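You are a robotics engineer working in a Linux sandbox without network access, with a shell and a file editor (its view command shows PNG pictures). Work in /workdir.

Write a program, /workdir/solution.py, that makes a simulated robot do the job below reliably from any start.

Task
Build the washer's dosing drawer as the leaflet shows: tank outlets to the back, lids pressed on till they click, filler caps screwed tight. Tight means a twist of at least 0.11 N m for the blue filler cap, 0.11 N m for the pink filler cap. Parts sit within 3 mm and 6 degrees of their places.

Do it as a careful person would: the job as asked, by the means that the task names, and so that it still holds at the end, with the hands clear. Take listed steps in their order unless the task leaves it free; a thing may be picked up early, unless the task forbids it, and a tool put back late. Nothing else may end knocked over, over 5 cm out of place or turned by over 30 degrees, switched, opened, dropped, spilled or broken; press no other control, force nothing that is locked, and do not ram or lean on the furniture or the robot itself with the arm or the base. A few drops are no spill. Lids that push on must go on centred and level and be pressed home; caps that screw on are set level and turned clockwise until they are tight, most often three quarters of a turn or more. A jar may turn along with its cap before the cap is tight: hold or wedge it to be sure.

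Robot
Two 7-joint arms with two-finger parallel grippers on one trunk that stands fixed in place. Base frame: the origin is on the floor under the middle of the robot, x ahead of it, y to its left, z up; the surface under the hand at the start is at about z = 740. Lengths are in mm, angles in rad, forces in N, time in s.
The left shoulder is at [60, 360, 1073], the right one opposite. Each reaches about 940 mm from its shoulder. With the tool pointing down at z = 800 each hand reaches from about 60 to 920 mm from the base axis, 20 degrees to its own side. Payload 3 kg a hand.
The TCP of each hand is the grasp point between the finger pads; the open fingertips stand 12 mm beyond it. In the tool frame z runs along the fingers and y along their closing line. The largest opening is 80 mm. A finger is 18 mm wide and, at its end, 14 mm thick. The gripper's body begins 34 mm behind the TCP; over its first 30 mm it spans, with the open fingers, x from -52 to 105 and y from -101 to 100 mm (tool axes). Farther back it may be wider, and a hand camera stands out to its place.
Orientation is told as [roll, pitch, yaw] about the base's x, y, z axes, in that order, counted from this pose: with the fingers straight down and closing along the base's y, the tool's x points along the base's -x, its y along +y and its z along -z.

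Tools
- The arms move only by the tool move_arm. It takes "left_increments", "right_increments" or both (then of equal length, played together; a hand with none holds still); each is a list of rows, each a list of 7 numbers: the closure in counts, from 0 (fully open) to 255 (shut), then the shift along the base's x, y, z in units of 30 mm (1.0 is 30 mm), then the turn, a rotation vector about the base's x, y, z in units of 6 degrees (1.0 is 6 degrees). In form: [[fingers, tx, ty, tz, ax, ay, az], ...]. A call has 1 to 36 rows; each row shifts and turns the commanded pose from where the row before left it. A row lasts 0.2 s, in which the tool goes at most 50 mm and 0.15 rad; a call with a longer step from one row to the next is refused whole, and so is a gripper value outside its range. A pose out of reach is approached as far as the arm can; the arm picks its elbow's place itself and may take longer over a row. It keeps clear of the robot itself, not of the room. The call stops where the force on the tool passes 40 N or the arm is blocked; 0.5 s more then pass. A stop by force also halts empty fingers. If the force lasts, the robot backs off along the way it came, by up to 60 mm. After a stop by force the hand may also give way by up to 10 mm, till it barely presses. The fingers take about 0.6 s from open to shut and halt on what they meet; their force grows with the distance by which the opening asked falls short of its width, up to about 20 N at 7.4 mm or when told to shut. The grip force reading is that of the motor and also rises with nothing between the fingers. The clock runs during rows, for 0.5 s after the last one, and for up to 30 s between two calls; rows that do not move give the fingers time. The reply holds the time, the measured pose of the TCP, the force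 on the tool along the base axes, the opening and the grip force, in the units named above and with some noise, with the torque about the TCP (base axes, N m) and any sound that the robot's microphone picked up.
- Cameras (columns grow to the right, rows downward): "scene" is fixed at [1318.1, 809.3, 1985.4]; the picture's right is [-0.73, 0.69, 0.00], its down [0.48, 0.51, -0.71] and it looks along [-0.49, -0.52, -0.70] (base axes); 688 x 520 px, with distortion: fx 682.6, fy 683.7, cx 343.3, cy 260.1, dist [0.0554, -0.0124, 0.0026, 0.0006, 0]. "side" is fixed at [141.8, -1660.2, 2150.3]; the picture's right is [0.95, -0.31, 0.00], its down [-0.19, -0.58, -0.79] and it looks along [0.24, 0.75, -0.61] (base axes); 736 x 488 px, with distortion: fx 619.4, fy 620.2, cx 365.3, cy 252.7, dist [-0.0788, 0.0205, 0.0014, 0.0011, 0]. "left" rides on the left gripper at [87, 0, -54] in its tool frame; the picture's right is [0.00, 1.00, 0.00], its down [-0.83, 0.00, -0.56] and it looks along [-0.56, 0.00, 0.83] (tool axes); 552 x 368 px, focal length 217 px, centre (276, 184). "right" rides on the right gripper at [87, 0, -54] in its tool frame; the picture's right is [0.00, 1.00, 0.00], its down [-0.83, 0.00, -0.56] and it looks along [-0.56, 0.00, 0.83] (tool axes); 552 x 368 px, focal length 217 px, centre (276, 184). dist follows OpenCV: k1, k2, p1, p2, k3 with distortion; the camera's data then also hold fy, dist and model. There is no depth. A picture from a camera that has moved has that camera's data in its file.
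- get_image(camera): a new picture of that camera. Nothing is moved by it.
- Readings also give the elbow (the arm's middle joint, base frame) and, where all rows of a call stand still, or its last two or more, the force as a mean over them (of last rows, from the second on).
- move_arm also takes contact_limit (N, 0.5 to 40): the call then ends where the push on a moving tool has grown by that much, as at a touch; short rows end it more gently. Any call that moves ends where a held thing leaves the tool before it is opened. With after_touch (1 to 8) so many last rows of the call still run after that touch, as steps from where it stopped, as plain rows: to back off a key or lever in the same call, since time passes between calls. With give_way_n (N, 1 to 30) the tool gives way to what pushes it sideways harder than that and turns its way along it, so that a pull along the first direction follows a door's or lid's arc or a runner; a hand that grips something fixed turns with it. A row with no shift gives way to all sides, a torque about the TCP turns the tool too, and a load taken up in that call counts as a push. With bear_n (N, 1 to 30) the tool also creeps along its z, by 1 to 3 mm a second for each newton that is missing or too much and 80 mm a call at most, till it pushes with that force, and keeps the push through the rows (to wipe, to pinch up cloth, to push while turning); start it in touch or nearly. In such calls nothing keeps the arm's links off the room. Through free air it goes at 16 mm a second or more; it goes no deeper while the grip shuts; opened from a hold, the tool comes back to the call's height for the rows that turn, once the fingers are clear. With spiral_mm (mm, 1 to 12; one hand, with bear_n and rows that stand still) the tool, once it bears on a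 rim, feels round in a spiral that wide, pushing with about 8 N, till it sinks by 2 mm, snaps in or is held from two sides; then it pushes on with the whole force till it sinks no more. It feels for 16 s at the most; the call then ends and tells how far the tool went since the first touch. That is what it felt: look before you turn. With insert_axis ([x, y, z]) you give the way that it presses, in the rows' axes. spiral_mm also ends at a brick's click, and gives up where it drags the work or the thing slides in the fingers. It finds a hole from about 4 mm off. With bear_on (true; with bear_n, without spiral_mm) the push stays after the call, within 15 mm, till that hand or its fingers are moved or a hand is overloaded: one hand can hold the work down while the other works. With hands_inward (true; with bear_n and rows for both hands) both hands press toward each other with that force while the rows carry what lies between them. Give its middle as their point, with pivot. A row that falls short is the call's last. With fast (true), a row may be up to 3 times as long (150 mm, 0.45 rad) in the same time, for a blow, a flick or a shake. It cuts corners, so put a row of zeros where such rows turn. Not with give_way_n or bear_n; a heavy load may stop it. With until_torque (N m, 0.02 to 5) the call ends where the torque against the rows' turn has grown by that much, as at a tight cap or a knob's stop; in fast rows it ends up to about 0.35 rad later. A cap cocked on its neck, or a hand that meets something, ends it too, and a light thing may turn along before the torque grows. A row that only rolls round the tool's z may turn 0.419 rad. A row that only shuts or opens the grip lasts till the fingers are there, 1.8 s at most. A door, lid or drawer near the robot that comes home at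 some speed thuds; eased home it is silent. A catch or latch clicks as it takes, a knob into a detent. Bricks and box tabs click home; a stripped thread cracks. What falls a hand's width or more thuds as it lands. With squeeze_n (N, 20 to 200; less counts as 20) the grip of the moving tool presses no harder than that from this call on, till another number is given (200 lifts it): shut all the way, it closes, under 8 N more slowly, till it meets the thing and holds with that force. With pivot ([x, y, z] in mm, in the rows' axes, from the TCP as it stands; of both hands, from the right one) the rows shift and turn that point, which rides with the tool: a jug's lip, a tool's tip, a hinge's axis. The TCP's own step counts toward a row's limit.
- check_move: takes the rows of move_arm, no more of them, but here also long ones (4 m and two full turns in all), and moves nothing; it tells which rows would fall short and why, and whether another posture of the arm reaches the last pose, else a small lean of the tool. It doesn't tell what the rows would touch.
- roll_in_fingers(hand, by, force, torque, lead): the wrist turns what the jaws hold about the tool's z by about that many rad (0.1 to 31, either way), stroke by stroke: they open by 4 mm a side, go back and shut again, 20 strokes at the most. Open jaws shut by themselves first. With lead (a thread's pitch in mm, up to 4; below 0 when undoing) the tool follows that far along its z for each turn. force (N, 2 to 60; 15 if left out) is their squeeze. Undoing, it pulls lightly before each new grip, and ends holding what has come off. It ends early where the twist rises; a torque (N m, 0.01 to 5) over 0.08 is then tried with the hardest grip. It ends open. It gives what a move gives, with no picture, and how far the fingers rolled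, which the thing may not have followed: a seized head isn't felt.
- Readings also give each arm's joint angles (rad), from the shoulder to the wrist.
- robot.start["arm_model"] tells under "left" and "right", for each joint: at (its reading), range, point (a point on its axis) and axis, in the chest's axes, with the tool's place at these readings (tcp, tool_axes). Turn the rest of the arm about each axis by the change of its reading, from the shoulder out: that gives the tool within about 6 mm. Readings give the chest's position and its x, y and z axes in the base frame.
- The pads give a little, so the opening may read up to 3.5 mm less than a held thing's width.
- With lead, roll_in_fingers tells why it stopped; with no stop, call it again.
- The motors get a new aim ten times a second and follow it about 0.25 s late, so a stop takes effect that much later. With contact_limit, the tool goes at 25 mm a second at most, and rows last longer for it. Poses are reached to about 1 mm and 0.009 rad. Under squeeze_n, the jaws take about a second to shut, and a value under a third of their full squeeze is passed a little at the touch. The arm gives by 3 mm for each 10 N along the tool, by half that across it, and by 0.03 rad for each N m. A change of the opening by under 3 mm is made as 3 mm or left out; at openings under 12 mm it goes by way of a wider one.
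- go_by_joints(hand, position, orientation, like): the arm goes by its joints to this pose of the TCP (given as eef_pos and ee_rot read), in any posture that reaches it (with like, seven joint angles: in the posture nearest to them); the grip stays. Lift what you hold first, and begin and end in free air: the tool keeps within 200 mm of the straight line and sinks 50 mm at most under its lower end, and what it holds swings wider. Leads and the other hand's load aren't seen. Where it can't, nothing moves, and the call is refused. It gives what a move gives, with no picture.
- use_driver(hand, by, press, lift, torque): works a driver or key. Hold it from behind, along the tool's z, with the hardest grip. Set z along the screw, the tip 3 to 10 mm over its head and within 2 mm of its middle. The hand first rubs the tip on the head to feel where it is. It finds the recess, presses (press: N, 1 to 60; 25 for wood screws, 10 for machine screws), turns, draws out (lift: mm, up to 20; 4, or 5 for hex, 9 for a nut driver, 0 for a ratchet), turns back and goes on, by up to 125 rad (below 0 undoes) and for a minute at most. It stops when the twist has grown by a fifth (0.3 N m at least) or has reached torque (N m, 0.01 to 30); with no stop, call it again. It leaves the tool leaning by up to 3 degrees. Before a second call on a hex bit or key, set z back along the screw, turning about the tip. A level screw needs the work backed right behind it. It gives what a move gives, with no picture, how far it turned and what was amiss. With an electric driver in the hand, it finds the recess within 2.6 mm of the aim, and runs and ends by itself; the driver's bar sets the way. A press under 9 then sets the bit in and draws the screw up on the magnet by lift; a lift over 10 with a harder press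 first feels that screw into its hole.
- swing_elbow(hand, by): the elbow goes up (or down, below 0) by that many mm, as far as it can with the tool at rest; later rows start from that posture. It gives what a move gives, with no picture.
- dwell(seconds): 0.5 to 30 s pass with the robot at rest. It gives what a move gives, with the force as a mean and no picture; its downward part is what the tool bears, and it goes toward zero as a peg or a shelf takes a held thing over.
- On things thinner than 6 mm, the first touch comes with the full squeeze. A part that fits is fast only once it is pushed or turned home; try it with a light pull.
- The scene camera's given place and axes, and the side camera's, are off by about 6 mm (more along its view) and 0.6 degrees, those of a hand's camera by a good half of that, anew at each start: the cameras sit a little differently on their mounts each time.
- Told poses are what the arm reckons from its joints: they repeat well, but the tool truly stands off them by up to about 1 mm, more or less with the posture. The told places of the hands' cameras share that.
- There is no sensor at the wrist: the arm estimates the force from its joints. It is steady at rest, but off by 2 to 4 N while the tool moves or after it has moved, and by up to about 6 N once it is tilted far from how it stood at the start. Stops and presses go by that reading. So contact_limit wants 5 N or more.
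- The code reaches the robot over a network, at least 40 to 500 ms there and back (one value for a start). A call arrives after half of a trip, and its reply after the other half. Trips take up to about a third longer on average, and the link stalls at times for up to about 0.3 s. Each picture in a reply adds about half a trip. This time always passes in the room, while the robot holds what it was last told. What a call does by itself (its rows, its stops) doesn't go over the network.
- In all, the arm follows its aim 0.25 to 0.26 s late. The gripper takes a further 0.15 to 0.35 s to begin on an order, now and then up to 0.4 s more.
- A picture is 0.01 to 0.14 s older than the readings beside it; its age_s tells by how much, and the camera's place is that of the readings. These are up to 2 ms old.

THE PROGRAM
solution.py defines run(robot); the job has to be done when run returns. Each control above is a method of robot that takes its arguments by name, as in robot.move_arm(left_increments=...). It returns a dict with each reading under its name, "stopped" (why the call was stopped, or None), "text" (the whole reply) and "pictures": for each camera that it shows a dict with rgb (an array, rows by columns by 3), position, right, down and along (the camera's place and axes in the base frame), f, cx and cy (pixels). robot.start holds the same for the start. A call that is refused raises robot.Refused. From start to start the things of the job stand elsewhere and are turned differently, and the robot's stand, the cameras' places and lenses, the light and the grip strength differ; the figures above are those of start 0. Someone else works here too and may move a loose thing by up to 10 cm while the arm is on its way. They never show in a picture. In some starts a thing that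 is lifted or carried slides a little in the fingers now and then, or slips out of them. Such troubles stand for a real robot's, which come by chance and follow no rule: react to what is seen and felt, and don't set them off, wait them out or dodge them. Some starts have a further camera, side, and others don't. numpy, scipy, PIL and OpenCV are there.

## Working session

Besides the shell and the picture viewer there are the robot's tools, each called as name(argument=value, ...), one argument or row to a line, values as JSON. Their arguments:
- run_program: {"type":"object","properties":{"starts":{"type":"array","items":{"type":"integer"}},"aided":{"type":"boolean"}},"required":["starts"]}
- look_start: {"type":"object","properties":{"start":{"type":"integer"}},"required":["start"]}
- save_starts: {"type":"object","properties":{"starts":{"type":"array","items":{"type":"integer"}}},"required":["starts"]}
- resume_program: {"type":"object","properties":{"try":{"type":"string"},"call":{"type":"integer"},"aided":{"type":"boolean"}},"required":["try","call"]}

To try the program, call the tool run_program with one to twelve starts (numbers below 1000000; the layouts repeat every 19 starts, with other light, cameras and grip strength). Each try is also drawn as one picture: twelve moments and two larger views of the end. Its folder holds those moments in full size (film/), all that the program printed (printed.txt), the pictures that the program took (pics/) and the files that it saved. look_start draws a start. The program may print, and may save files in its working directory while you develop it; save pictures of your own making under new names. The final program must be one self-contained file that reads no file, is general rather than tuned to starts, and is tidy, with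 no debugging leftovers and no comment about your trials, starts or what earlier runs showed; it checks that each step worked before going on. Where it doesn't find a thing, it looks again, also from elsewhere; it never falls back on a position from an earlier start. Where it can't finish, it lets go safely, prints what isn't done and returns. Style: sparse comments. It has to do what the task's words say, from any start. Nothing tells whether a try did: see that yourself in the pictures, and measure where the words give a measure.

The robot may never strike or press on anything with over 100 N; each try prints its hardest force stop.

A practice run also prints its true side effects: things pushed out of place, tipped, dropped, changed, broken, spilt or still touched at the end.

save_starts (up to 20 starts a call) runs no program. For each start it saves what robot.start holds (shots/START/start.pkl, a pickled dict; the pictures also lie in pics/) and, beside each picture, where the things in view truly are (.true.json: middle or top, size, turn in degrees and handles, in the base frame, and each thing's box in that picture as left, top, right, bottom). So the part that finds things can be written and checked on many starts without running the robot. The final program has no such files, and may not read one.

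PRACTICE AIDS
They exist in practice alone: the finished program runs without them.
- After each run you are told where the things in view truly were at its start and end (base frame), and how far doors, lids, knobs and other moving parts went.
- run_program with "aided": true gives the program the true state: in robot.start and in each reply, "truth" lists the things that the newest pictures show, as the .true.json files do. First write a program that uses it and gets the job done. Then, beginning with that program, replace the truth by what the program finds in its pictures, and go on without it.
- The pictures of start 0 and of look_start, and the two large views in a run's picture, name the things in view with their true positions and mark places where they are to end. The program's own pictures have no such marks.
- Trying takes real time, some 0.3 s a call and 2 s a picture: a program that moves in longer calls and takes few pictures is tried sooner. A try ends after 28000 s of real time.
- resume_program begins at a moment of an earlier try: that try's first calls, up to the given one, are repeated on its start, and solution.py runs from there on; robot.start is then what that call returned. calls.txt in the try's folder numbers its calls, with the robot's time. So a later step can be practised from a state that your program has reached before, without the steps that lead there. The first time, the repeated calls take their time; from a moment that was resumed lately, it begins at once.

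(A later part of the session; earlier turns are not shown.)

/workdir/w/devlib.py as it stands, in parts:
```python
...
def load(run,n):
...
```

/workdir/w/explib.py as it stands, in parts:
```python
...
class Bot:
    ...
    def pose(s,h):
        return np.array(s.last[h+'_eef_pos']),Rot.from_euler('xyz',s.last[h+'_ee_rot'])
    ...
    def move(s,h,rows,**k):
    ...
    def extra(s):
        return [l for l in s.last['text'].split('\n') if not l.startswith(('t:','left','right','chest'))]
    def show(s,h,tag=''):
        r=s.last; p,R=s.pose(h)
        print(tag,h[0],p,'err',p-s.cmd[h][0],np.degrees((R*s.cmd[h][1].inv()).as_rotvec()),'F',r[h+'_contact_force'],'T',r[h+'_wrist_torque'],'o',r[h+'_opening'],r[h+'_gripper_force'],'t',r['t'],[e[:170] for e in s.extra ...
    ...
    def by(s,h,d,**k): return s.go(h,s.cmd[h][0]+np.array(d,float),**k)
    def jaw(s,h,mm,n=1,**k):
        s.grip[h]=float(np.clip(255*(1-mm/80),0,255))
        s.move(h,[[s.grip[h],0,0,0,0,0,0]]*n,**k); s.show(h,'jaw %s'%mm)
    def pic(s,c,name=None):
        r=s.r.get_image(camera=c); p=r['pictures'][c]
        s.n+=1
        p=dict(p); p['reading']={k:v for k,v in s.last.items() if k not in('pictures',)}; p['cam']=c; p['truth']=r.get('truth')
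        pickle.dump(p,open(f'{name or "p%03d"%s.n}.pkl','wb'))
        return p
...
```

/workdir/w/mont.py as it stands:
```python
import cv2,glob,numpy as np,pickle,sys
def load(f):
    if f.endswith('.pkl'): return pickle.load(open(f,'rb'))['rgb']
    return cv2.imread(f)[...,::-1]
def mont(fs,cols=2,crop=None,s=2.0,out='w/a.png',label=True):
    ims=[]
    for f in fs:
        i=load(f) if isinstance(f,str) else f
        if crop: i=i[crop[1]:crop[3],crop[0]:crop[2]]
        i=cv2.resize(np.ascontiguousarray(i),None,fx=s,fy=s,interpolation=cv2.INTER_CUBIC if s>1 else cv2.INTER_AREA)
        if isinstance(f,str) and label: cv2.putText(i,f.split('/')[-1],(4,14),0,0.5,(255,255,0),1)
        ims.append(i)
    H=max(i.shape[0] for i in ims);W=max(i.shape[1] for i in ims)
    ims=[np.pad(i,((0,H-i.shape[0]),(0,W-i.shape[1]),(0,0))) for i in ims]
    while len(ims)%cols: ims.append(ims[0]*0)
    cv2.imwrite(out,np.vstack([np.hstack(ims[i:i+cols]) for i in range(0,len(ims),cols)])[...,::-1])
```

```bash
cd /workdir; for s in 31 35 36; do grep -B4 -A4 "come off" runs/038_start$s/log.txt | cut -c1-170; echo; done; head -24 runs/038_start32/log.txt | cut -c1-150; cat w/devlib.py
```

```text
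 275    shut 0.0 (519.1 399.9 999.6 y-0.1)
 277    play l 9 [6] (538.5 67.9 829.2 y-89.6 t-0.2,-48.0) STOP
 278    play l 1  (540.1 68.2 828.9 y-89.8 t0.3,-48.4) e [1.6 0.3 9.7] F [-1.3 -0.6 27. ]
 280    play r 6 [8] (582.1 -71.1 833.9 y119.1) e [-0.5 -0.4 -0.5]
 281    STOPPED it has come off its thread and is still held
 281    roll 9.268 (581.5 -72.0 828.6 y-7.0) it has come off its thread and is still held
 282    roll 0.209 (581.3 -72.5 829.5 y-21.1 t-0.2,-0.4) the twist at the wrist rose to the torque asked for
 285    play l 4  (536.8 142.9 899.8 y-89.3 t-0.1,-48.0) e [ -2.6  -0.1 -10.5]
 287   screw ok ['pink filler cap'] t=576
 289    pic 64 r (615.4 -83.2 922.5 y-21.1)

 238    play r 9 [6] (573.1 -155.7 827.7 y91.2 t-0.1,-48.1) STOP
 239    play r 1  (575.0 -156.5 827.2 y91.2 t-0.5,-48.5) e [ 1.9 -0.8  9.5] F [-2.4  0.6 25.1]
 241    play l 6 [8] (614.5 -16.8 833.8 y-34.5 t-0.1,-0.3) e [-0.5  0.4 -0.7]
 242     heard: pop
 242    STOPPED it has come off its thread and is still held
 242    roll 9.268 (614.4 -17.6 830.8 y-158.8 t0.0,0.3) it has come off its thread and is still held
 243    roll 0.035 (614.6 -17.3 830.8 y-172.4 t0.1,0.8) the twist at the wrist rose to the torque asked for
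 246    play r 4  (573.0 -231.6 898.2 y91.1 t-0.0,-48.1) e [ -2.9  -0.2 -10.3]
 248   screw ok ['blue filler cap'] t=486
 250    pic 58 l (580.6 -21.2 922.6 y-172.4)

 251    play r 9 [6] (614.1 5.4 828.6 y89.3 t-0.4,-47.9) STOP
 252    play r 1  (615.1 5.8 828.1 y88.9 t-0.4,-48.4) e [1.  0.4 9.5] F [-1.7  0.4 17.1]
 254    play l 6 [8] (661.3 142.0 834.9 y-19.9) e [-0.4 -0.7  0.4]
 255     heard: pop
 255    STOPPED it has come off its thread and is still held
 255    roll 9.268 (660.8 143.4 830.4 y-143.8) it has come off its thread and is still held
 256    roll 0.035 (660.4 142.9 831.3 y-156.2 t-0.0,0.7) the twist at the wrist rose to the torque asked for
 259    play r 4  (611.5 -69.0 899.6 y88.9 t-0.3,-48.0) e [-1.5 -0.  -9.9]
 261   screw ok ['blue filler cap'] t=543
 263    pic 61 l (630.0 130.3 922.4 y-156.1)

   4    pic 1 l (618.3 280.3 1001.9 y0.1 t-0.1,0.2)
   4   find blue tank True (596.1 252.2 744.0 y-88.5) 0.99/0.75 [1]
   6    pic 2 l (612.8 293.1 963.6 y70.0)
   8    pic 3 l (613.3 309.4 963.9 y-70.2)
   8   cal left [1.27, 3.57, 2.73, -0.0, 0.02, -0.47]
  10    pic 4 l (591.7 230.0 909.6 y-110.2 t0.3,0.1)
  12    pic 5 l (624.7 244.0 909.6 y-19.7 t-0.2,-0.1)
  14    pic 6 l (608.9 274.9 909.1 y70.0)
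  14   cal left [1.15, 3.36, 2.9, -0.04, -0.06, 0.01]
  14   find drawer front False None 0.25/0.00 [1, 2, 3, 4, 5, 6]
  14   find blue tank True (600.7 253.0 744.0 y-88.5) 0.75/0.60 [1, 2, 3, 4, 5, 6]
  14   find blue lid True (598.2 339.5 744.0 y-88.3) 0.70/0.42 [1, 2, 3, 4, 5, 6]
  14   find blue filler cap True (663.7 418.0 744.0 y-0.0) 0.70/0.26 [1, 2, 3, 4, 5, 6]
  14   find float of the blue tank True (600.2 416.2 744.0 y-0.0) 0.61/0.10 [1, 2, 3, 4, 5, 6]
  14   find filter tube of the blue tank True (543.1 418.0 744.0 y-0.0) 0.63/0.18 [1, 2, 3, 4, 5, 6]
  14   tray (637.1 331.3 740.0 y91.6)
  16    pic 7 l (621.9 53.3 964.0 y-0.1 t0.4,-0.2)
  16   survey ok [] t=42
  20    pic 8 r (617.7 -278.9 1001.0 y0.0 t-0.2,0.2)
  20   find pink tank True (586.4 -191.5 744.0 y-90.1) 0.80/0.65 [8]
  22    pic 9 r (603.2 -233.0 963.0 y-70.4 t-0.2,-0.3)
  24    pic 10 r (603.4 -249.4 963.6 y70.3)
  24   cal right [-0.95, -0.94, -5.04, -0.12, -0.08, 0.36]
  26    pic 11 r (576.3 -169.2 909.1 y110.0)
import sys,glob,json,pickle,time,numpy as np,cv2
sys.path.insert(0,'/workdir/w')
from mont import mont
np.set_printoptions(suppress=True,precision=2,linewidth=200)
def source(): return '\n\n'.join(open(f).read() for f in sorted(glob.glob('/workdir/w/src/[a-z]_*.py')))
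for f in sorted(glob.glob('/workdir/w/src/[a-z]_*.py')): exec(compile(open(f).read(),f,'exec'))
SH={'drawer tub':(TUB,5.8),'blue tank':(tank_shape(BLUE),-7.5),'pink tank':(tank_shape(PINK),-7.5),'blue tank lid':(lid_shape(BLUE),0),'pink tank lid':(lid_shape(PINK),0),
 'blue filler cap':(cap_shape(BLUE),0),'pink filler cap':(cap_shape(PINK),0),'level float':(FLOAT,0),'filter tube':(TUBE,0),'gel flap':(FLAP,0),'drawer front':(FRONT,-.3)}
def truepose(t):
    return frame(*t['centre'][:2],t['foot_top_z'][0],t['yaw'])@frame(0,SH[t['name']][1])
def truths(k):
    th={}
    for f in glob.glob(f'/workdir/shots/{k}/pics/*.true.json'):
        for t in json.load(open(f))['things']:
            if t['name'] in SH: th[t['name'],tuple(t['centre'])]=t
    return [(t['name'],SH[t['name']][0],truepose(t)) for t in th.values()]
def draw(v,items,k=2,col=(0,255,0)):
    im=cv2.resize(v.rgb,None,fx=k,fy=k,interpolation=cv2.INTER_CUBIC)
    for sh,T in items:
        P,uv,n=v.edges(sh,T,[o for o in items if o[1] is not T])
        for u in (uv+.5)*k-.5: im[int(round(u[1])),int(round(u[0]))]=col; im[int(round(u[1])),int(round(u[0]))+1]=col
    return im
class FakeRobot:
    start=pickle.load(open('/workdir/shots/0/start.pkl','rb'))
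    class Refused(Exception): pass
def rundir(run): return glob.glob(f'/workdir/runs/{run:03d}_*' if isinstance(run,int) else f'/workdir/runs/{run[0]:03d}_start{run[1]}')[0]
def load(run,n):
    d=pickle.load(open(rundir(run)+f'/v{n:03d}.pkl','rb'))
    J=Job(FakeRobot); h=J.hands[d['side']=='right']; h.pose=h.goal=d['pose']; h.opening=d['opening']; h.mount=d['mount']; h.clarity=d.get('clarity',1.0); h.hold=d['hold']
    J.trays=d.get('trays',{}); h.seen_hold=d.get('seen')
    if d.get('holder') is not None: J.fixtures[HOLDER]=d['holder']
    for p,(name,st) in zip(J.parts,d['parts'].items()):
        p.pose,p.seated=st[:2]
        if name==d['load']: h.load=p
    J.d=d
    return J,h,View(d['pic'],h)
def P_(T):
    r=untwist(frame(yaw=-heading(T))@T)[3:5]
    return '(%.1f %.1f %.1f y%.1f'%(*T[:3,3],heading(T))+(' t%.1f,%.1f)'%tuple(r) if norm(r)>.25 else ')')
def shw(run,ns,crop=(130,60,420,340),k=2,cols=3,over=True):
    ims=[]
    for n in ns:
        if isinstance(n,tuple): run,n=n
        J,h,v=load(run,n); im=draw(v,J.things() if over else [],k)
        if crop: im=im[crop[1]*k:crop[3]*k,crop[0]*k:crop[2]*k].copy()
        cv2.putText(im,str(n),(4,16),0,.6,(255,255,0),2); ims.append(im)
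    mont(ims,cols,None,1,'/workdir/w/a.png')
```

```bash
cd /workdir; grep -c "heard: pop" runs/*/log.txt | grep -v ":0"; echo; grep -c "come off" runs/*/log.txt | grep -v ":0"; echo; grep -h "heard" runs/*/log.txt | awk '{$1="";print}' | sort | uniq -c; ls runs/038_start35 | grep -v "^v0"; grep -n "roll" runs/038_start35/calls.txt | cut -c1-300; grep -h "   roll" runs/038_*/log.txt | cut -c1-140
```

```text
runs/025_start2/log.txt:1
runs/038_start35/log.txt:1
runs/038_start36/log.txt:1

runs/036_start28/log.txt:2
runs/037_start25/log.txt:2
runs/038_start31/log.txt:2
runs/038_start35/log.txt:2
runs/038_start36/log.txt:2

      3  heard: pop
     60  heard: snap
      5  heard: thud
      1  play l 1 (603.8 -18.6 817.0 y-3.3) e [-0.1 0. -0.1] heard: snap
      1  play l 1 (658.0 86.7 820.6 y-0.8) e [-0.3 0.9 -0.1] heard: snap
      1  play l 12 [22] (629.1 -57.6 825.6 y1.3) STOP the force on the tool changed by heard: snap
      1  play l 12 [22] (681.9 -9.3 825.6 y-0.5) STOP the force on the tool changed by heard: snap
      1  play l 12 [22] (693.5 146.7 825.1 y-0.8) STOP the force on the tool changed by heard: snap
      1  play l 13 [22] (568.4 91.2 825.8 y-0.1) STOP the force on the tool changed by heard: snap
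      1  play l 13 [22] (596.1 43.1 825.4 y1.8) STOP the force on the tool changed by heard: snap
      1  play l 13 [22] (614.0 -10.0 825.7 y-0.4) STOP the force on the tool changed by heard: snap
      1  play l 13 [22] (620.9 -10.8 825.2 y-1.1) STOP the force on the tool changed by heard: snap
      1  play l 13 [22] (657.6 87.4 825.4 y-0.2) STOP the force on the tool changed by heard: snap
      1  play l 13 [22] (662.1 87.0 825.5 y0.6) STOP the force on the tool changed by heard: snap
      1  play l 4 [8] (547.3 47.5 816.3 y0.3 t-0.0,-0.4) e [0. 0. 0.] F [-1.3 1.5 -0.2] Tz 0.02 o 53.4 the force on the tool changed heard: snap
      1  play l 5 [8] (671.1 84.1 818.7 y0.1) STOP the force on the tool changed by heard: snap
      1  play r 12 [22] (544.4 -73.4 825.3 y0.2) e [0. 0. 0.] F [-0.8 -1.3 3. ] Tz 0.23 o 30.4 the force on the tool changed heard: snap
      1  play r 12 [22] (566.8 -30.5 825.0 y-0.3) STOP the force on the tool changed by heard: snap
      1  play r 12 [22] (632.8 -180.4 825.4 y0.3) STOP the force on the tool changed by heard: snap
      1  play r 12 [22] (691.6 25.7 825.3 y-0.6) STOP the force on the tool changed by heard: snap
      1  play r 13 [22] (596.6 -139.1 825.5 y-3.9) STOP the force on the tool changed by heard: snap
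      1  play r 13 [22] (600.4 -79.7 825.3 y1.5) STOP the force on the tool changed by heard: snap
      1  play r 13 [22] (612.7 -132.7 825.1 y-0.2) STOP the force on the tool changed by heard: snap
      1  play r 13 [22] (617.5 -132.9 826.0 y-0.9) STOP the force on the tool changed by heard: snap
      1  play r 13 [22] (656.0 -34.0 825.6 y-1.4) STOP the force on the tool changed by heard: snap
      1  play r 13 [22] (659.4 -34.9 825.3 y-1.1) STOP the force on the tool heard: snap
      1  play r 13 [22] (663.4 -35.5 825.4 y0.1) STOP the force on the tool changed by heard: snap
      1  play r 13 [22] (674.1 -37.0 825.4 y0.0) STOP the force on the tool changed by heard: snap
      1  play r 13 [22] (681.8 -129.1 825.3 y-0.8) STOP the force on the tool changed by heard: snap
calls.txt
film
film.png
log.txt
pics
printed.txt
solution.py
242:242 465.3 s roll_in_fingers
243:243 477.8 s roll_in_fingers
277:277 580.5 s roll_in_fingers
 243    roll 9.407 (677.6 88.8 833.0 y-171.2 t-0.6,0.3) the twist at the wrist rose to the torque asked for
 275    roll 9.233 (678.6 -33.8 831.6 y-14.0 t-0.3,-0.2) the twist at the wrist rose to the torque asked for
 240    roll 9.303 (629.6 -13.6 831.8 y179.9 t-0.5,0.0) the twist at the wrist rose to the torque asked for
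 272    roll 9.285 (627.5 -135.4 830.7 y-19.5 t0.5,0.1) the twist at the wrist rose to the torque asked for
 249    roll 9.407 (583.1 49.7 832.6 y-173.5 t-0.3,0.5) the twist at the wrist rose to the torque asked for
 281    roll 9.268 (581.5 -72.0 828.6 y-7.0) it has come off its thread and is still held
 282    roll 0.209 (581.3 -72.5 829.5 y-21.1 t-0.2,-0.4) the twist at the wrist rose to the torque asked for
 342    roll 9.582 (574.8 92.6 831.4 y-163.1) the twist at the wrist rose to the torque asked for
 374    roll 9.407 (576.5 -29.1 831.8 y-12.4 t0.4,-0.0) the twist at the wrist rose to the torque asked for
 238    roll 9.233 (633.6 -56.9 832.3 y-168.9 t0.0,0.5) the twist at the wrist rose to the torque asked for
 270    roll 9.407 (633.5 -179.3 832.0 y-31.5 t-0.1,-0.2) the twist at the wrist rose to the torque asked for
 242    roll 9.407 (661.5 90.5 831.6 y-154.8 t0.0,0.5) the twist at the wrist rose to the torque asked for
 274    roll 9.233 (663.0 -32.9 832.3 y-13.4) the twist at the wrist rose to the torque asked for
 242    roll 9.268 (614.4 -17.6 830.8 y-158.8 t0.0,0.3) it has come off its thread and is still held
 243    roll 0.035 (614.6 -17.3 830.8 y-172.4 t0.1,0.8) the twist at the wrist rose to the torque asked for
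 277    roll 9.39 (617.9 -139.8 832.0 y-20.1 t-0.2,-0.2) the twist at the wrist rose to the torque asked for
 255    roll 9.268 (660.8 143.4 830.4 y-143.8) it has come off its thread and is still held
 256    roll 0.035 (660.4 142.9 831.3 y-156.2 t-0.0,0.7) the twist at the wrist rose to the torque asked for
 290    roll 9.111 (657.0 22.5 830.7 y-8.3) the twist at the wrist rose to the torque asked for
```

```bash
cd /workdir; cat w/explib.py | head -60; grep -B3 -A3 "heard: pop" runs/025_start2/log.txt | cut -c1-170; for r in 036_start28 037_start25; do grep -B1 -A3 "STOPPED it has come" runs/$r/log.txt | cut -c1-140; done; sed -n 238,246p runs/038_start35/calls.txt
```

```text
import numpy as np, cv2, pickle
from scipy.spatial.transform import Rotation as Rot
R0=np.diag([-1.,1,-1])
np.set_printoptions(suppress=True,precision=2,linewidth=200)
def RPY(*a): return Rot.from_euler('xyz',a,degrees=True)
class Bot:
    def __init__(s,robot):
        s.r=robot; s.last=robot.start; s.grip={'left':0,'right':0}; s.n=0
        s.cmd={h:s.pose(h) for h in s.grip}
    def pose(s,h):
        return np.array(s.last[h+'_eef_pos']),Rot.from_euler('xyz',s.last[h+'_ee_rot'])
    def rows(s,h,p,R,step=45,ang=0.14):
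        a,B=s.cmd[h]
        d=np.array(p,float)-a; w=(R*B.inv()).as_rotvec()
        n=int(max(1,np.ceil(np.linalg.norm(d)/step),np.ceil(np.linalg.norm(w)/ang)))
        return [[s.grip[h],*(d/n/30),*(np.degrees(w)/n/6)] for _ in range(n)]
    def move(s,h,rows,**k):
        for i in range(0,len(rows),36):
            rr=np.array(rows[i:i+36],float)
            s.last=s.r.move_arm(**{h+'_increments':rr.tolist()},**k)
            if s.last['stopped']:
                s.cmd[h]=s.pose(h); break
            p,R=s.cmd[h]
            for r in rr: p=p+r[1:4]*30; R=Rot.from_rotvec(np.radians(r[4:]*6))*R
            s.cmd[h]=p,R
        return s.last
    def extra(s):
        return [l for l in s.last['text'].split('\n') if not l.startswith(('t:','left','right','chest'))]
    def show(s,h,tag=''):
        r=s.last; p,R=s.pose(h)
        print(tag,h[0],p,'err',p-s.cmd[h][0],np.degrees((R*s.cmd[h][1].inv()).as_rotvec()),'F',r[h+'_contact_force'],'T',r[h+'_wrist_torque'],'o',r[h+'_opening'],r[h+'_gripper_force'],'t',r['t'],[e[:170] for e in s.extra()] or '')
    def go(s,h,p,rpy=None,step=45,quiet=False,**k):
        R=s.cmd[h][1] if rpy is None else rpy if isinstance(rpy,Rot) else RPY(*rpy)
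        r=s.move(h,s.rows(h,p,R,step),**k)
        if not quiet: s.show(h,'go')
        return r
    def by(s,h,d,**k): return s.go(h,s.cmd[h][0]+np.array(d,float),**k)
    def jaw(s,h,mm,n=1,**k):
        s.grip[h]=float(np.clip(255*(1-mm/80),0,255))
        s.move(h,[[s.grip[h],0,0,0,0,0,0]]*n,**k); s.show(h,'jaw %s'%mm)
    def pic(s,c,name=None):
        r=s.r.get_image(camera=c); p=r['pictures'][c]
        s.n+=1
        p=dict(p); p['reading']={k:v for k,v in s.last.items() if k not in('pictures',)}; p['cam']=c; p['truth']=r.get('truth')
        pickle.dump(p,open(f'{name or "p%03d"%s.n}.pkl','wb'))
        return p
    def off(s,h,p):
        P,R=s.pose(h); M=R.as_matrix()@R0
        print('   cam in tool',M.T@(p['position']-P),(M.T@p['along'])*100,(M.T@p['right'])*100)
def look(b,h,target,dist,rpy,name):
    R=RPY(*rpy)
    M=R.as_matrix()@R0
    cam=M@np.array([87,0,-54.])
    d=M@np.array([-.56+.83*0.15,0,.83+.56*0.15]); d/=np.linalg.norm(d)
    b.go(h,np.array(target)-d*dist-cam,R,quiet=True); return b.pic(h,name)
 574    STOPPED stopped in row 3 (right hand): the force on the tool passed its limit at 59 N (the readings are from after the
 574    play r 3  (714.6 -202.0 816.5 y177.9 t0.0,0.4) STOP
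 574 !! go Trouble the right hand was stopped: stopped in row 3 (right hand): the force on the tool passed its limit at 59 N (the readings are from after the stop); the c
 575     heard: pop
 577     heard: snap
 577    STOPPED stopped in row 3 (right hand): the force on the tool passed its limit at 49 N (the readings are from after the
 577    play r 3  (716.5 -202.6 816.4 y177.9 t0.0,0.4) STOP F [-4.1  0.4  6.7]
 299    play r 6 [8] (611.9 -84.6 834.0 y116.1 t0.2,-0.1) e [ 0.1 -0.2 -0.4]
 300    STOPPED it has come off its thread and is still held
 300    roll 9.268 (611.1 -86.1 829.7 y-7.8) it has come off its thread and is still held
 301    roll 0.035 (611.0 -86.4 829.5 y-18.5 t0.1,-0.2) the twist at the wrist rose to the torque asked for
 304    play l 4  (563.3 127.9 898.8 y-89.4 t0.1,-48.1) e [-2.5 -0.1 -9.5]
 484    roll 8.168 (607.6 -176.2 832.5 y179.5 t-0.3,-0.1) None
 485    STOPPED it has come off its thread and is still held
 485    roll 1.117 (607.2 -177.3 831.8 y97.8 t-0.2,-0.6) it has come off its thread and is still held
 486    roll 0.052 (606.1 -177.3 832.3 y89.6 t-0.2,-0.7) the twist at the wrist rose to the torque asked for
 489    play l 4  (552.5 37.8 897.6 y-86.8 t-0.2,-48.5) e [ -2.6   0.3 -10.6]
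238 422.8 s move_arm
239 423.6 s move_arm
240 424.4 s move_arm
241 426.2 s move_arm
242 465.3 s roll_in_fingers
243 477.8 s roll_in_fingers
244 479.0 s move_arm
245 480.1 s move_arm
246 481.5 s move_arm
```

```bash
cd /workdir; cat w/explib.py > solution.py; cat >> solution.py <<'EOF'
def tr(b,c,tag):
    p=b.pic(c,tag)
    for t in p['truth'] if isinstance(p['truth'],list) else p['truth'].get('things',[]):
        if t['name'] in ('blue tank lid','blue filler cap','blue tank','drawer tub','pink tank lid'):
            print('  ',tag,{k:v for k,v in t.items() if k in ('name','centre','foot_top_z','yaw','tilt','rpy')})
def run(robot):
    b=Bot(robot); b.grip['right']=255; b.grip['left']=255*(1-44/80)
    tr(b,'left','a')
    r=robot.roll_in_fingers(hand='left',by=3*np.pi+2,force=20,torque=0.2,lead=3); b.last=r; b.show('left','roll'); print(r['text'][-500:])
    tr(b,'left','b')
    r=robot.roll_in_fingers(hand='left',by=3,force=20,torque=0.2,lead=3); b.last=r; b.show('left','roll')
    tr(b,'left','c')
    b.cmd['left']=b.pose('left')
    b.jaw('left',0)
    for i in range(4):
        b.by('left',(0,0,1.5)); tr(b,'left','d%d'%i) if i in (1,3) else 0
EOF
```

```text
(no output)
```

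resume_program(
  try="038_start35",
  call=241,
  aided=true,
)

```text
start 35: the program ran to its end; ended at 487 s after 12 calls; force stops 0; side effects: dd cap0 is still touched; dd lid1 is still touched; picture: runs/039_start35/film.png
truly, at the start (base frame, mm): drawer tub middle [736.0, -69.0, 758.0], turned 26.0 degrees; blue tank middle [610.0, 144.0, 774.0], turned -100.0 degrees; filter tube middle [580.0, 318.0, 768.0], turned -100.0 degrees; level float middle [635.0, 304.0, 752.0], turned -100.0 degrees; pink tank middle [640.0, -292.0, 774.0], turned -90.0 degrees; filter tube middle [580.0, -458.0, 768.0], turned -90.0 degrees; level float middle [637.0, -454.0, 752.0], turned -90.0 degrees; gel flap middle [759.0, -310.0, 768.0], turned -90.0 degrees; drawer front middle [747.0, 199.0, 779.0], turned -100.0 degrees; blue tank lid middle [618.0, 230.0, 755.0], turned -100.0 degrees; blue filler cap middle [697.0, 293.0, 751.0], turned -100.0 degrees; pink tank lid middle [633.0, -378.0, 755.0], turned -90.0 degrees; pink filler cap middle [700.0, -454.0, 751.0], turned -90.0 degrees; detergent parts tray middle [658.0, 215.0, 746.0], turned -100.0 degrees; softener parts tray middle [675.0, -370.0, 748.0], turned -90.0 degrees
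truly, at the end (base frame, mm): drawer tub middle [611.0, -79.0, 758.0], turned -89.0 degrees; blue tank middle [623.0, -17.0, 780.0], turned -89.0 degrees; filter tube middle [652.0, -16.0, 778.0], turned -144.0 degrees; pink tank middle [626.0, -140.0, 774.0], turned -89.0 degrees; filter tube middle [655.0, -140.0, 772.0], turned -44.0 degrees; level float middle [587.0, -141.0, 756.0], turned -75.0 degrees; gel flap middle [597.0, -79.0, 768.0], turned -89.0 degrees; drawer front middle [747.0, 199.0, 779.0], turned -100.0 degrees; blue tank lid middle [615.0, -17.0, 817.0], turned -88.0 degrees; blue filler cap middle [615.0, -17.0, 827.0], turned 67.0 degrees; pink tank lid middle [618.0, -140.0, 810.0], turned -89.0 degrees; pink filler cap middle [700.0, -454.0, 751.0], turned -90.0 degrees; softener parts tray middle [675.0, -370.0, 748.0], turned -90.0 degrees; detergent parts tray middle [658.0, 215.0, 746.0], turned -100.0 degrees
truly, parts that move: green mailer left front ear turns from 90 (shut) to 0 (open) degrees: -0 at the start, -0 to -0 on the way, -0 at the end; green mailer front wall turns from 90 (shut) to 0 (open) degrees: 0 at the start, 0 to 0 on the way, 0 at the end; green mailer right front ear turns from 90 (shut) to 0 (open) degrees: -0 at the start, -0 to -0 on the way, -0 at the end
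35', 'strokes: 2', 'stopped: the twist at the wrist rose to the torque asked for']
   c {'name': 'drawer tub', 'centre': [611.0, -79.0, 758.0], 'yaw': -89.0, 'tilt': 0, 'foot_top_z': [740.0, 776.0]}
   c {'name': 'blue tank', 'centre': [623.0, -17.0, 774.0], 'yaw': -88.0, 'tilt': 0, 'foot_top_z': [744.0, 804.0]}
   c {'name': 'blue tank lid', 'centre': [616.0, -17.0, 812.0], 'yaw': -88.0, 'tilt': 0, 'foot_top_z': [800.0, 823.0]}
   c {'name': 'blue filler cap', 'centre': [616.0, -17.0, 821.0], 'yaw': 67.0, 'tilt': 0, 'foot_top_z': [814.0, 828.0]}
   c {'name': 'pink tank lid', 'centre': [618.0, -140.0, 810.0], 'yaw': -89.0, 'tilt': 0, 'foot_top_z': [799.0, 822.0]}
jaw 0 l [613.7 -17.7 830.5] err [-0.9 -0.6 -0.6] [0. 0. 0.] F [-0.1, 0.1, 0.6] T [0.12, -0.19, 0.02] o 30.8 43.7 t 483.5 
go l [614.  -17.5 831.8] err [-0.6 -0.4 -0.8] [-0.11 -0.02 -0.  ] F [0.4, 0.0, -0.3] T [0.15, -0.25, -0.04] o 30.8 43.7 t 484.3 
go l [614.7 -17.5 833.6] err [ 0.1 -0.4 -0.5] [-0.02  0.11 -0.11] F [-1.4, 0.4, -1.5] T [0.28, -0.38, 0.07] o 30.8 43.4 t 485.1 
   d1 {'name': 'drawer tub', 'centre': [611.0, -79.0, 758.0], 'yaw': -89.0, 'tilt': 0, 'foot_top_z': [740.0, 776.0]}
   d1 {'name': 'blue tank', 'centre': [623.0, -17.0, 777.0], 'yaw': -88.0, 'tilt': 0, 'foot_top_z': [747.0, 807.0]}
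   d1 {'name': 'blue tank lid', 'centre': [616.0, -17.0, 815.0], 'yaw': -88.0, 'tilt': 0, 'foot_top_z': [803.0, 827.0]}
   d1 {'name': 'blue filler cap', 'centre': [616.0, -17.0, 825.0], 'yaw': 67.0, 'tilt': 0, 'foot_top_z': [817.0, 832.0]}
   d1 {'name': 'pink tank lid', 'centre': [618.0, -140.0, 810.0], 'yaw': -89.0, 'tilt': 0, 'foot_top_z': [799.0, 822.0]}
go l [614.2 -17.6 835.5] err [-0.4 -0.5 -0.1] [-0.11 -0.02 -0.  ] F [-0.5, 0.9, -1.8] T [0.21, -0.28, 0.07] o 30.8 43.4 t 486.0 
go l [613.8 -17.3 835.9] err [-0.8 -0.2 -1.2] [-0.11 -0.02 -0.  ] F [0.1, 0.7, -2.0] T [0.2, -0.15, -0.03] o 30.8 43.5 t 486.8 
   d3 {'name': 'drawer tub', 'centre': [611.0, -79.0, 758.0], 'yaw': -89.0, 'tilt': 0, 'foot_top_z': [740.0, 776.0]}
   d3 {'name': 'blue tank', 'centre': [622.0, -17.0, 780.0], 'yaw': -89.0, 'tilt': 0, 'foot_top_z': [750.0, 810.0]}
   d3 {'name': 'blue tank lid', 'centre': [615.0, -17.0, 817.0], 'yaw': -88.0, 'tilt': 0, 'foot_top_z': [806.0, 829.0]}
   d3 {'name': 'blue filler cap', 'centre': [615.0, -17.0, 827.0], 'yaw': 67.0, 'tilt': 0, 'foot_top_z': [820.0, 834.0]}
   d3 {'name': 'pink tank lid', 'centre': [618.0, -140.0, 810.0], 'yaw': -89.0, 'tilt': 0, 'foot_top_z': [799.0, 822.0]}
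```

```bash
cd /workdir; head -30 runs/039_start35/printed.txt | cut -c1-420 | grep -v "^left_\|^right_\|^chest"; python3 - <<'EOF'
import pickle
d=pickle.load(open('/workdir/runs/039_start35/c.pkl','rb'))
for t in d['truth']:
    if 'blue' in t['name']: print(t)
EOF
```

```text
   a {'name': 'drawer tub', 'centre': [611.0, -78.0, 758.0], 'yaw': -89.0, 'tilt': 0, 'foot_top_z': [740.0, 776.0]}
   a {'name': 'blue tank', 'centre': [622.0, -17.0, 774.0], 'yaw': -89.0, 'tilt': 0, 'foot_top_z': [744.0, 804.0]}
   a {'name': 'blue tank lid', 'centre': [615.0, -17.0, 812.0], 'yaw': -89.0, 'tilt': 0, 'foot_top_z': [800.0, 823.0]}
   a {'name': 'blue filler cap', 'centre': [615.0, -17.0, 826.0], 'yaw': -114.0, 'tilt': 0, 'foot_top_z': [819.0, 833.0]}
   a {'name': 'pink tank lid', 'centre': [618.0, -140.0, 810.0], 'yaw': -89.0, 'tilt': 0, 'foot_top_z': [799.0, 822.0]}
roll l [613.7 -17.4 831. ] err [-0.7 -0.6 -2.7] [   0.45   -0.37 -130.98] F [-1.3, 1.4, -0.2] T [0.21, -0.33, 0.05] o 48.1 0.1 t 468.0 ['fingers rolled: 9.39', 'strokes: 5', 'stopped: the twist at the wrist rose to the torque asked for']
-0.009, -0.847, 1.597]
fingers rolled: 9.39
strokes: 5
stopped: the twist at the wrist rose to the torque asked for
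   b {'name': 'drawer tub', 'centre': [611.0, -78.0, 758.0], 'yaw': -89.0, 'tilt': 0, 'foot_top_z': [740.0, 776.0]}
   b {'name': 'blue tank', 'centre': [622.0, -17.0, 774.0], 'yaw': -88.0, 'tilt': 0, 'foot_top_z': [744.0, 804.0]}
   b {'name': 'blue tank lid', 'centre': [615.0, -17.0, 812.0], 'yaw': -88.0, 'tilt': 0, 'foot_top_z': [800.0, 823.0]}
   b {'name': 'blue filler cap', 'centre': [615.0, -17.0, 821.0], 'yaw': 70.0, 'tilt': 0, 'foot_top_z': [814.0, 829.0]}
   b {'name': 'pink tank lid', 'centre': [618.0, -140.0, 810.0], 'yaw': -89.0, 'tilt': 0, 'foot_top_z': [799.0, 822.0]}
roll l [614.6 -17.1 831.1] err [ 0.2 -0.3 -2.6] [   0.92   -0.6  -137.79] F [-0.3, 0.3, 1.5] T [0.09, -0.19, -0.06] o 48.1 0.0 t 481.6 ['fingers rolled: 0.035', 'strokes: 2', 'stopped: the twist at the wrist rose to the torque asked for']
   c {'name': 'drawer tub', 'centre': [611.0, -79.0, 758.0], 'yaw': -89.0, 'tilt': 0, 'foot_top_z': [740.0, 776.0]}
   c {'name': 'blue tank', 'centre': [623.0, -17.0, 774.0], 'yaw': -88.0, 'tilt': 0, 'foot_top_z': [744.0, 804.0]}
   c {'name': 'blue tank lid', 'centre': [616.0, -17.0, 812.0], 'yaw': -88.0, 'tilt': 0, 'foot_top_z': [800.0, 823.0]}
   c {'name': 'blue filler cap', 'centre': [616.0, -17.0, 821.0], 'yaw': 67.0, 'tilt': 0, 'foot_top_z': [814.0, 828.0]}
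   c {'name': 'pink tank lid', 'centre': [618.0, -140.0, 810.0], 'yaw': -89.0, 'tilt': 0, 'foot_top_z': [799.0, 822.0]}
{'name': 'blue tank', 'centre': [623.0, -17.0, 774.0], 'size': [54.0, 145.0, 60.0], 'yaw': -88.0, 'tilt': 0, 'foot_top_z': [744.0, 804.0]}
{'name': 'blue tank lid', 'centre': [616.0, -17.0, 812.0], 'size': [54.0, 130.0, 23.0], 'yaw': -88.0, 'tilt': 0, 'foot_top_z': [800.0, 823.0]}
{'name': 'blue filler cap', 'centre': [616.0, -17.0, 821.0], 'size': [32.0, 32.0, 14.0], 'yaw': 67.0, 'tilt': 0, 'foot_top_z': [814.0, 828.0]}
```

```bash
cd /workdir; cat w/explib.py > solution.py; cat >> solution.py <<'EOF'
def tr(b,c,tag):
    p=b.pic(c,tag)
    print('  ',tag,[(t['name'][5:],t['centre'],t['yaw'],t['tilt']) for t in p['truth'] if t['name'] in ('blue tank lid','blue filler cap','blue tank')])
def run(robot):
    b=Bot(robot); b.grip['right']=255; b.grip['left']=255
    b.show('left','start')
    tr(b,'left','a')
    b.jaw('left',0)
    for i in range(3):
        b.by('left',(0,0,3),quiet=True); tr(b,'left','d%d'%i)
EOF
```

```text
(no output)
```

resume_program(
  try="038_start35",
  call=242,
  aided=true,
)

```text
start 35: the program ran to its end; ended at 469 s after 8 calls; force stops 0; side effects: dd cap0 is still touched; dd lid1 is still touched; picture: runs/040_start35/film.png
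truly, at the start (base frame, mm): drawer tub middle [736.0, -69.0, 758.0], turned 26.0 degrees; blue tank middle [610.0, 144.0, 774.0], turned -100.0 degrees; filter tube middle [580.0, 318.0, 768.0], turned -100.0 degrees; level float middle [635.0, 304.0, 752.0], turned -100.0 degrees; pink tank middle [640.0, -292.0, 774.0], turned -90.0 degrees; filter tube middle [580.0, -458.0, 768.0], turned -90.0 degrees; level float middle [637.0, -454.0, 752.0], turned -90.0 degrees; gel flap middle [759.0, -310.0, 768.0], turned -90.0 degrees; drawer front middle [747.0, 199.0, 779.0], turned -100.0 degrees; blue tank lid middle [618.0, 230.0, 755.0], turned -100.0 degrees; blue filler cap middle [697.0, 293.0, 751.0], turned -100.0 degrees; pink tank lid middle [633.0, -378.0, 755.0], turned -90.0 degrees; pink filler cap middle [700.0, -454.0, 751.0], turned -90.0 degrees; detergent parts tray middle [658.0, 215.0, 746.0], turned -100.0 degrees; softener parts tray middle [675.0, -370.0, 748.0], turned -90.0 degrees
truly, at the end (base frame, mm): drawer tub middle [611.0, -78.0, 758.0], turned -89.0 degrees; blue tank middle [622.0, -17.0, 774.0], turned -88.0 degrees; pink tank middle [626.0, -139.0, 774.0], turned -89.0 degrees; gel flap middle [597.0, -79.0, 768.0], turned -89.0 degrees; drawer front middle [747.0, 199.0, 779.0], turned -100.0 degrees; blue tank lid middle [614.0, -18.0, 821.0], turned -88.0 degrees; blue filler cap middle [614.0, -18.0, 831.0], turned 76.0 degrees; pink tank lid middle [618.0, -140.0, 810.0], turned -89.0 degrees; pink filler cap middle [700.0, -454.0, 751.0], turned -90.0 degrees; softener parts tray middle [675.0, -370.0, 748.0], turned -90.0 degrees; detergent parts tray middle [658.0, 215.0, 746.0], turned -100.0 degrees
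start l [614.4 -17.4 830.7] err [0. 0. 0.] [0. 0. 0.] F [1.4, 3.2, 0.0] T [0.07, 0.02, -0.08] o 31.0 17.5 t 465.3 ['heard: pop', 'fingers rolled: 9.268', 'strokes: 5', 'stopped: it has come off its thread and is still held']
   a [('tank', [622.0, -17.0, 774.0], -88.0, 0), ('tank lid', [614.0, -17.0, 812.0], -88.0, 0), ('filler cap', [614.0, -17.0, 822.0], 76.0, 0)]
jaw 0 l [614.1 -17.3 830.9] err [-0.3  0.1  0.2] [0. 0. 0.] F [1.5, 2.6, -0.2] T [0.08, -0.01, -0.09] o 30.8 42.0 t 466.2 
   d0 [('tank', [622.0, -17.0, 774.0], -88.0, 0), ('tank lid', [615.0, -18.0, 815.0], -88.0, 0), ('filler cap', [615.0, -18.0, 825.0], 76.0, 0)]
   d1 [('tank', [622.0, -17.0, 774.0], -88.0, 0), ('tank lid', [614.0, -17.0, 818.0], -88.0, 0), ('filler cap', [614.0, -17.0, 827.0], 76.0, 0)]
   d2 [('tank', [622.0, -17.0, 774.0], -88.0, 0), ('tank lid', [614.0, -18.0, 821.0], -88.0, 0), ('filler cap', [614.0, -18.0, 831.0], 76.0, 0)]
```

```bash
cd /workdir; sed -n '/def steady/,/def check/p' w/src_v25/e_job.py; cat w/explib.py > solution.py; cat >> solution.py <<'EOF'
def tr(b,c,tag):
    p=b.pic(c,tag)
    print('  ',tag,[(t['name'][5:],t['centre'],t['yaw'],t['tilt']) for t in p['truth'] if t['name'] in ('pink tank lid','pink filler cap','pink tank')])
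def run(robot):
    b=Bot(robot); b.grip['right']=255; b.grip['left']=255
    b.show('right','start')
    tr(b,'right','a')
    b.jaw('right',0)
    for i in range(2):
        b.by('right',(0,0,4),quiet=True); tr(b,'right','d%d'%i)
EOF
```

```text
    def steady(self, hand, lid):
        """Sets closed fingertips on the lid, leaning well away, so that the drawer cannot turn."""
        outward = np.sign(lid.in_tub[0, 3])
        poses = [self.seat(lid) @ frame(17 * outward, y, 28.6, 90 + 90 * outward, pitch) for pitch in (-48, -40) for y in (-45, 45)]
        others = self.things(*self.members(self.tub))
        pose = max(poses, key=lambda pose: min(room(pose, 0, others), 10) + 100 * hand.reaches(pose))
        hand.jaws(0)
        hand.go(at_height(hand.goal, 1000), pose @ frame(z=100), raised(pose, 10))
        if hand.feel(raised(pose, -8), 6, 2):
            raise Trouble(f'the fingers did not meet the {lid.name}')
        hand.move(raised(hand.goal, -6))

    def screw(self, hand, cap):
        """Turns the cap clockwise till it is tight, while the other hand steadies the drawer."""
        helper = self.other(hand)
        target = frame(*cap.pose[:2, 3], self.seat(cap)[2, 3] + 20.5, hand.free_yaw(cap.pose) + 45)
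        hand.jaws(44)
        self.travel(hand, raised(target, 30))
        self.steady(helper, self.lids[cap is self.caps[0]])
        hand.go(raised(target, 15))
        hand.feel(target, 8, 3)
        for _ in range(2):
            cap.turned += hand.roll(by=12, force=20, torque=0.3, lead=3)
            tight = 'torque' in (hand.stopped or '')
            if tight:
                break
        cocked = tight and cap.turned < 4
        if cocked:
            hand.roll(by=-cap.turned - 3, force=20, lead=-3)
            cap.turned = 0.0
        hand.jaws(44)
        hand.go(raised(hand.goal, 35))
        helper.goal = helper.pose
        helper.go(raised(helper.goal, 15), raised(helper.goal, 15) @ frame(z=100))
        self.park(helper)
        cap.fast = tight and not cocked
        if not cap.fast:
            raise Trouble(f'the {cap.name} is not tight')

    def check(self, hand, part):
```

resume_program(
  try="038_start31",
  call=281,
  aided=true,
)

```text
start 31: the program ran to its end; ended at 558 s after 6 calls; force stops 0; side effects: dd lid0 is still touched; dd cap1 is still touched; picture: runs/041_start31/film.png
truly, at the start (base frame, mm): drawer tub middle [664.0, 1.0, 758.0], turned 157.0 degrees; blue tank middle [661.0, 209.0, 774.0], turned -71.0 degrees; filter tube middle [550.0, 347.0, 768.0], turned -71.0 degrees; level float middle [605.0, 361.0, 752.0], turned -71.0 degrees; pink tank middle [570.0, -242.0, 774.0], turned -86.0 degrees; filter tube middle [520.0, -412.0, 768.0], turned -86.0 degrees; level float middle [577.0, -404.0, 752.0], turned -86.0 degrees; gel flap middle [689.0, -253.0, 768.0], turned -86.0 degrees; drawer front middle [754.0, 324.0, 779.0], turned -71.0 degrees; blue tank lid middle [626.0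, 288.0, 755.0], turned -71.0 degrees; blue filler cap middle [665.0, 382.0, 751.0], turned -71.0 degrees; pink tank lid middle [568.0, -329.0, 755.0], turned -86.0 degrees; pink filler cap middle [661.0, -399.0, 751.0], turned 133.0 degrees; softener parts tray middle [609.0, -318.0, 748.0], turned -86.0 degrees; detergent parts tray middle [669.0, 294.0, 746.0], turned -71.0 degrees
truly, at the end (base frame, mm): drawer tub middle [577.0, -11.0, 758.0], turned -91.0 degrees; blue tank middle [590.0, 50.0, 774.0], turned -91.0 degrees; filter tube middle [619.0, 49.0, 772.0], turned -102.0 degrees; level float middle [551.0, 49.0, 756.0], turned -147.0 degrees; pink tank middle [588.0, -72.0, 782.0], turned -91.0 degrees; filter tube middle [617.0, -72.0, 780.0], turned -56.0 degrees; level float middle [549.0, -72.0, 764.0], turned -42.0 degrees; gel flap middle [563.0, -11.0, 768.0], turned -91.0 degrees; drawer front middle [754.0, 324.0, 779.0], turned -71.0 degrees; blue tank lid middle [583.0, 50.0, 812.0], turned -91.0 degrees; blue filler cap middle [583.0, 50.0, 821.0], turned 63.0 degrees; pink tank lid middle [581.0, -72.0, 818.0], turned -92.0 degrees; pink filler cap middle [581.0, -72.0, 828.0], turned -69.0 degrees; softener parts tray middle [609.0, -318.0, 748.0], turned -86.0 degrees; detergent parts tray middle [669.0, 294.0, 746.0], turned -71.0 degrees; drawer leaflet middle [1021.0, -66.0, 873.0], turned -96.0 degrees
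truly, parts that move: green mailer front wall turns from 90 (shut) to 0 (open) degrees: 0 at the start, 0 to 0 on the way, 0 at the end
start r [581.5 -71.9 828.6] err [0. 0. 0.] [0. 0. 0.] F [0.3, 1.9, 0.9] T [-0.22, -0.01, -0.03] o 31.3 18.6 t 555.6 ['head pan, tilt: [-0.037, 0.642]', 'fingers rolled: 9.268', 'strokes: 5', 'stopped: it has come off its thread and is still held']
   a [('tank', [588.0, -72.0, 774.0], -91.0, 0), ('tank lid', [581.0, -72.0, 810.0], -92.0, 0), ('filler cap', [581.0, -72.0, 820.0], -69.0, 0)]
jaw 0 r [581.2 -71.9 828.6] err [-0.3  0.   0. ] [-0.01 -0.06  0.  ] F [0.3, 1.8, 1.0] T [-0.22, -0.01, -0.04] o 31.1 23.8 t 556.5 ['head pan, tilt: [-0.037, 0.642]']
   d0 [('tank', [588.0, -72.0, 777.0], -91.0, 0), ('tank lid', [581.0, -72.0, 814.0], -92.0, 0), ('filler cap', [581.0, -72.0, 824.0], -69.0, 0)]
   d1 [('tank', [588.0, -72.0, 782.0], -91.0, 0), ('tank lid', [581.0, -72.0, 818.0], -92.0, 0), ('filler cap', [581.0, -72.0, 828.0], -69.0, 0)]
```

```bash
cd /workdir; cat w/explib.py > solution.py; cat >> solution.py <<'EOF'
def tr(b):
    p=b.pic('left','x'); T={t['name']:t for t in p['truth']}
    return 'cap',T['blue filler cap']['yaw'],T['blue filler cap']['centre'][2],'lid',T['blue tank lid']['yaw'],T['blue tank lid']['centre'][2]
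def turn(b,deg,n=1,**k):
    b.move('left',[[b.grip['left'],0,0,-3*deg/360/30,0,0,-deg/6]]*n,**k)
def st(b,tag):
    r=b.last; p,R=b.pose('left')
    print(tag,'yaw %.1f z %.1f'%(R.as_euler('xyz',degrees=True)[2],p[2]),'F',r['left_contact_force'],'T',r['left_wrist_torque'],'g',r['left_gripper_force'],*tr(b),[e[:50] for e in b.extra()] or '')
def run(robot):
    b=Bot(robot); b.grip['right']=255
    b.last=robot.roll_in_fingers(hand='left',by=7.4,force=20,torque=0.2,lead=3); b.cmd['left']=b.pose('left'); st(b,'roll')
    b.grip['left']=255*(1-44/80); turn(b,-7,16); b.by('left',(0,0,-1),quiet=True)
    b.grip['left']=255; b.move('left',[[255,0,0,0,0,0,0]]*6,squeeze_n=20); st(b,'shut')
    turn(b,8,10); st(b,'80')
    for i in range(9):
        turn(b,3,2); st(b,'step')
    b.move('left',[[255,0,0,0,0,0,0]]*6,squeeze_n=200); st(b,'hard')
    for i in range(5):
        turn(b,2,2); st(b,'hard')
EOF
```

```text
(no output)
```

resume_program(
  try="038_start35",
  call=241,
  aided=true,
)

```text
start 35: the program ran to its end; ended at 486 s after 38 calls; force stops 0; side effects: dd cap0 is still touched; dd lid1 is still touched; picture: runs/042_start35/film.png
truly, at the start (base frame, mm): drawer tub middle [736.0, -69.0, 758.0], turned 26.0 degrees; blue tank middle [610.0, 144.0, 774.0], turned -100.0 degrees; filter tube middle [580.0, 318.0, 768.0], turned -100.0 degrees; level float middle [635.0, 304.0, 752.0], turned -100.0 degrees; pink tank middle [640.0, -292.0, 774.0], turned -90.0 degrees; filter tube middle [580.0, -458.0, 768.0], turned -90.0 degrees; level float middle [637.0, -454.0, 752.0], turned -90.0 degrees; gel flap middle [759.0, -310.0, 768.0], turned -90.0 degrees; drawer front middle [747.0, 199.0, 779.0], turned -100.0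 degrees; blue tank lid middle [618.0, 230.0, 755.0], turned -100.0 degrees; blue filler cap middle [697.0, 293.0, 751.0], turned -100.0 degrees; pink tank lid middle [633.0, -378.0, 755.0], turned -90.0 degrees; pink filler cap middle [700.0, -454.0, 751.0], turned -90.0 degrees; detergent parts tray middle [658.0, 215.0, 746.0], turned -100.0 degrees; softener parts tray middle [675.0, -370.0, 748.0], turned -90.0 degrees
truly, at the end (base frame, mm): drawer tub middle [611.0, -79.0, 758.0], turned -89.0 degrees; blue tank middle [623.0, -18.0, 775.0], turned -90.0 degrees; pink tank middle [625.0, -140.0, 774.0], turned -89.0 degrees; drawer front middle [747.0, 199.0, 779.0], turned -100.0 degrees; blue tank lid middle [615.0, -18.0, 812.0], turned -90.0 degrees; blue filler cap middle [615.0, -18.0, 822.0], turned 64.0 degrees; pink tank lid middle [618.0, -140.0, 810.0], turned -89.0 degrees; pink filler cap middle [700.0, -454.0, 751.0], turned -90.0 degrees; softener parts tray middle [675.0, -370.0, 748.0], turned -90.0 degrees; detergent parts tray middle [658.0, 215.0, 746.0], turned -100.0 degrees
roll yaw -98.6 z 831.6 F [-1.1, 0.1, 1.0] T [0.27, -0.32, 0.09] g 0.1 cap -178.0 822.0 lid -89.0 812.0 ['fingers rolled: 7.4', 'strokes: 4']
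shut yaw 13.3 z 832.2 F [2.0, 1.3, 0.8] T [0.0, -0.09, -0.04] g 17.5 cap -178.0 823.0 lid -89.0 812.0 
80 yaw -66.9 z 831.1 F [-1.5, -2.3, 2.4] T [0.11, -0.13, -0.08] g 17.5 cap 102.0 822.0 lid -89.0 812.0 
step yaw -72.5 z 831.1 F [1.1, -0.7, 1.4] T [0.3, -0.02, 0.02] g 17.5 cap 96.0 822.0 lid -89.0 812.0 
step yaw -78.7 z 831.2 F [-0.3, -2.2, -0.5] T [0.2, 0.04, 0.02] g 17.1 cap 90.0 822.0 lid -89.0 812.0 
step yaw -84.6 z 831.1 F [0.4, -1.9, -0.9] T [0.2, 0.1, 0.06] g 17.7 cap 84.0 822.0 lid -89.0 812.0 
step yaw -90.5 z 831.3 F [0.9, -2.2, -0.7] T [0.19, 0.05, 0.14] g 17.4 cap 79.0 822.0 lid -89.0 812.0 
step yaw -96.3 z 831.2 F [1.3, -0.2, 1.6] T [0.05, 0.05, 0.18] g 17.5 cap 73.0 822.0 lid -89.0 812.0 
step yaw -102.3 z 831.3 F [0.2, -1.1, -0.7] T [0.21, -0.01, 0.06] g 17.3 cap 67.0 822.0 lid -89.0 812.0 
step yaw -108.0 z 831.1 F [1.4, -0.7, 0.8] T [0.32, -0.17, 0.35] g 18.5 cap 66.0 822.0 lid -89.0 812.0 
step yaw -114.5 z 831.3 F [2.3, 0.2, 0.1] T [0.17, -0.05, 0.19] g 19.0 cap 66.0 822.0 lid -89.0 812.0 
step yaw -120.5 z 831.4 F [2.2, 0.6, 0.0] T [0.23, -0.06, 0.24] g 18.4 cap 66.0 822.0 lid -89.0 812.0 
hard yaw -120.4 z 831.4 F [2.0, 0.9, -0.1] T [0.26, -0.07, 0.17] g 42.0 cap 66.0 822.0 lid -89.0 812.0 
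hard yaw -123.9 z 831.4 F [2.9, -0.1, 0.2] T [0.17, -0.01, 0.49] g 41.7 cap 66.0 822.0 lid -89.0 812.0 
hard yaw -127.5 z 831.1 F [2.5, 0.1, -0.7] T [-0.02, -0.22, 0.68] g 42.1 cap 65.0 822.0 lid -90.0 812.0 ['heard: pop']
hard yaw -131.3 z 831.6 F [4.1, -1.1, -1.4] T [0.19, -0.31, 0.88] g 42.3 cap 64.0 822.0 lid -91.0 812.0 
hard yaw -135.6 z 831.6 F [3.8, -2.9, -0.5] T [0.43, -0.37, 0.69] g 42.5 cap 64.0 822.0 lid -90.0 812.0 
hard yaw -139.6 z 831.9 F [3.1, -1.1, 0.2] T [0.12, -0.18, 0.33] g 42.9 cap 64.0 822.0 lid -90.0 812.0
```

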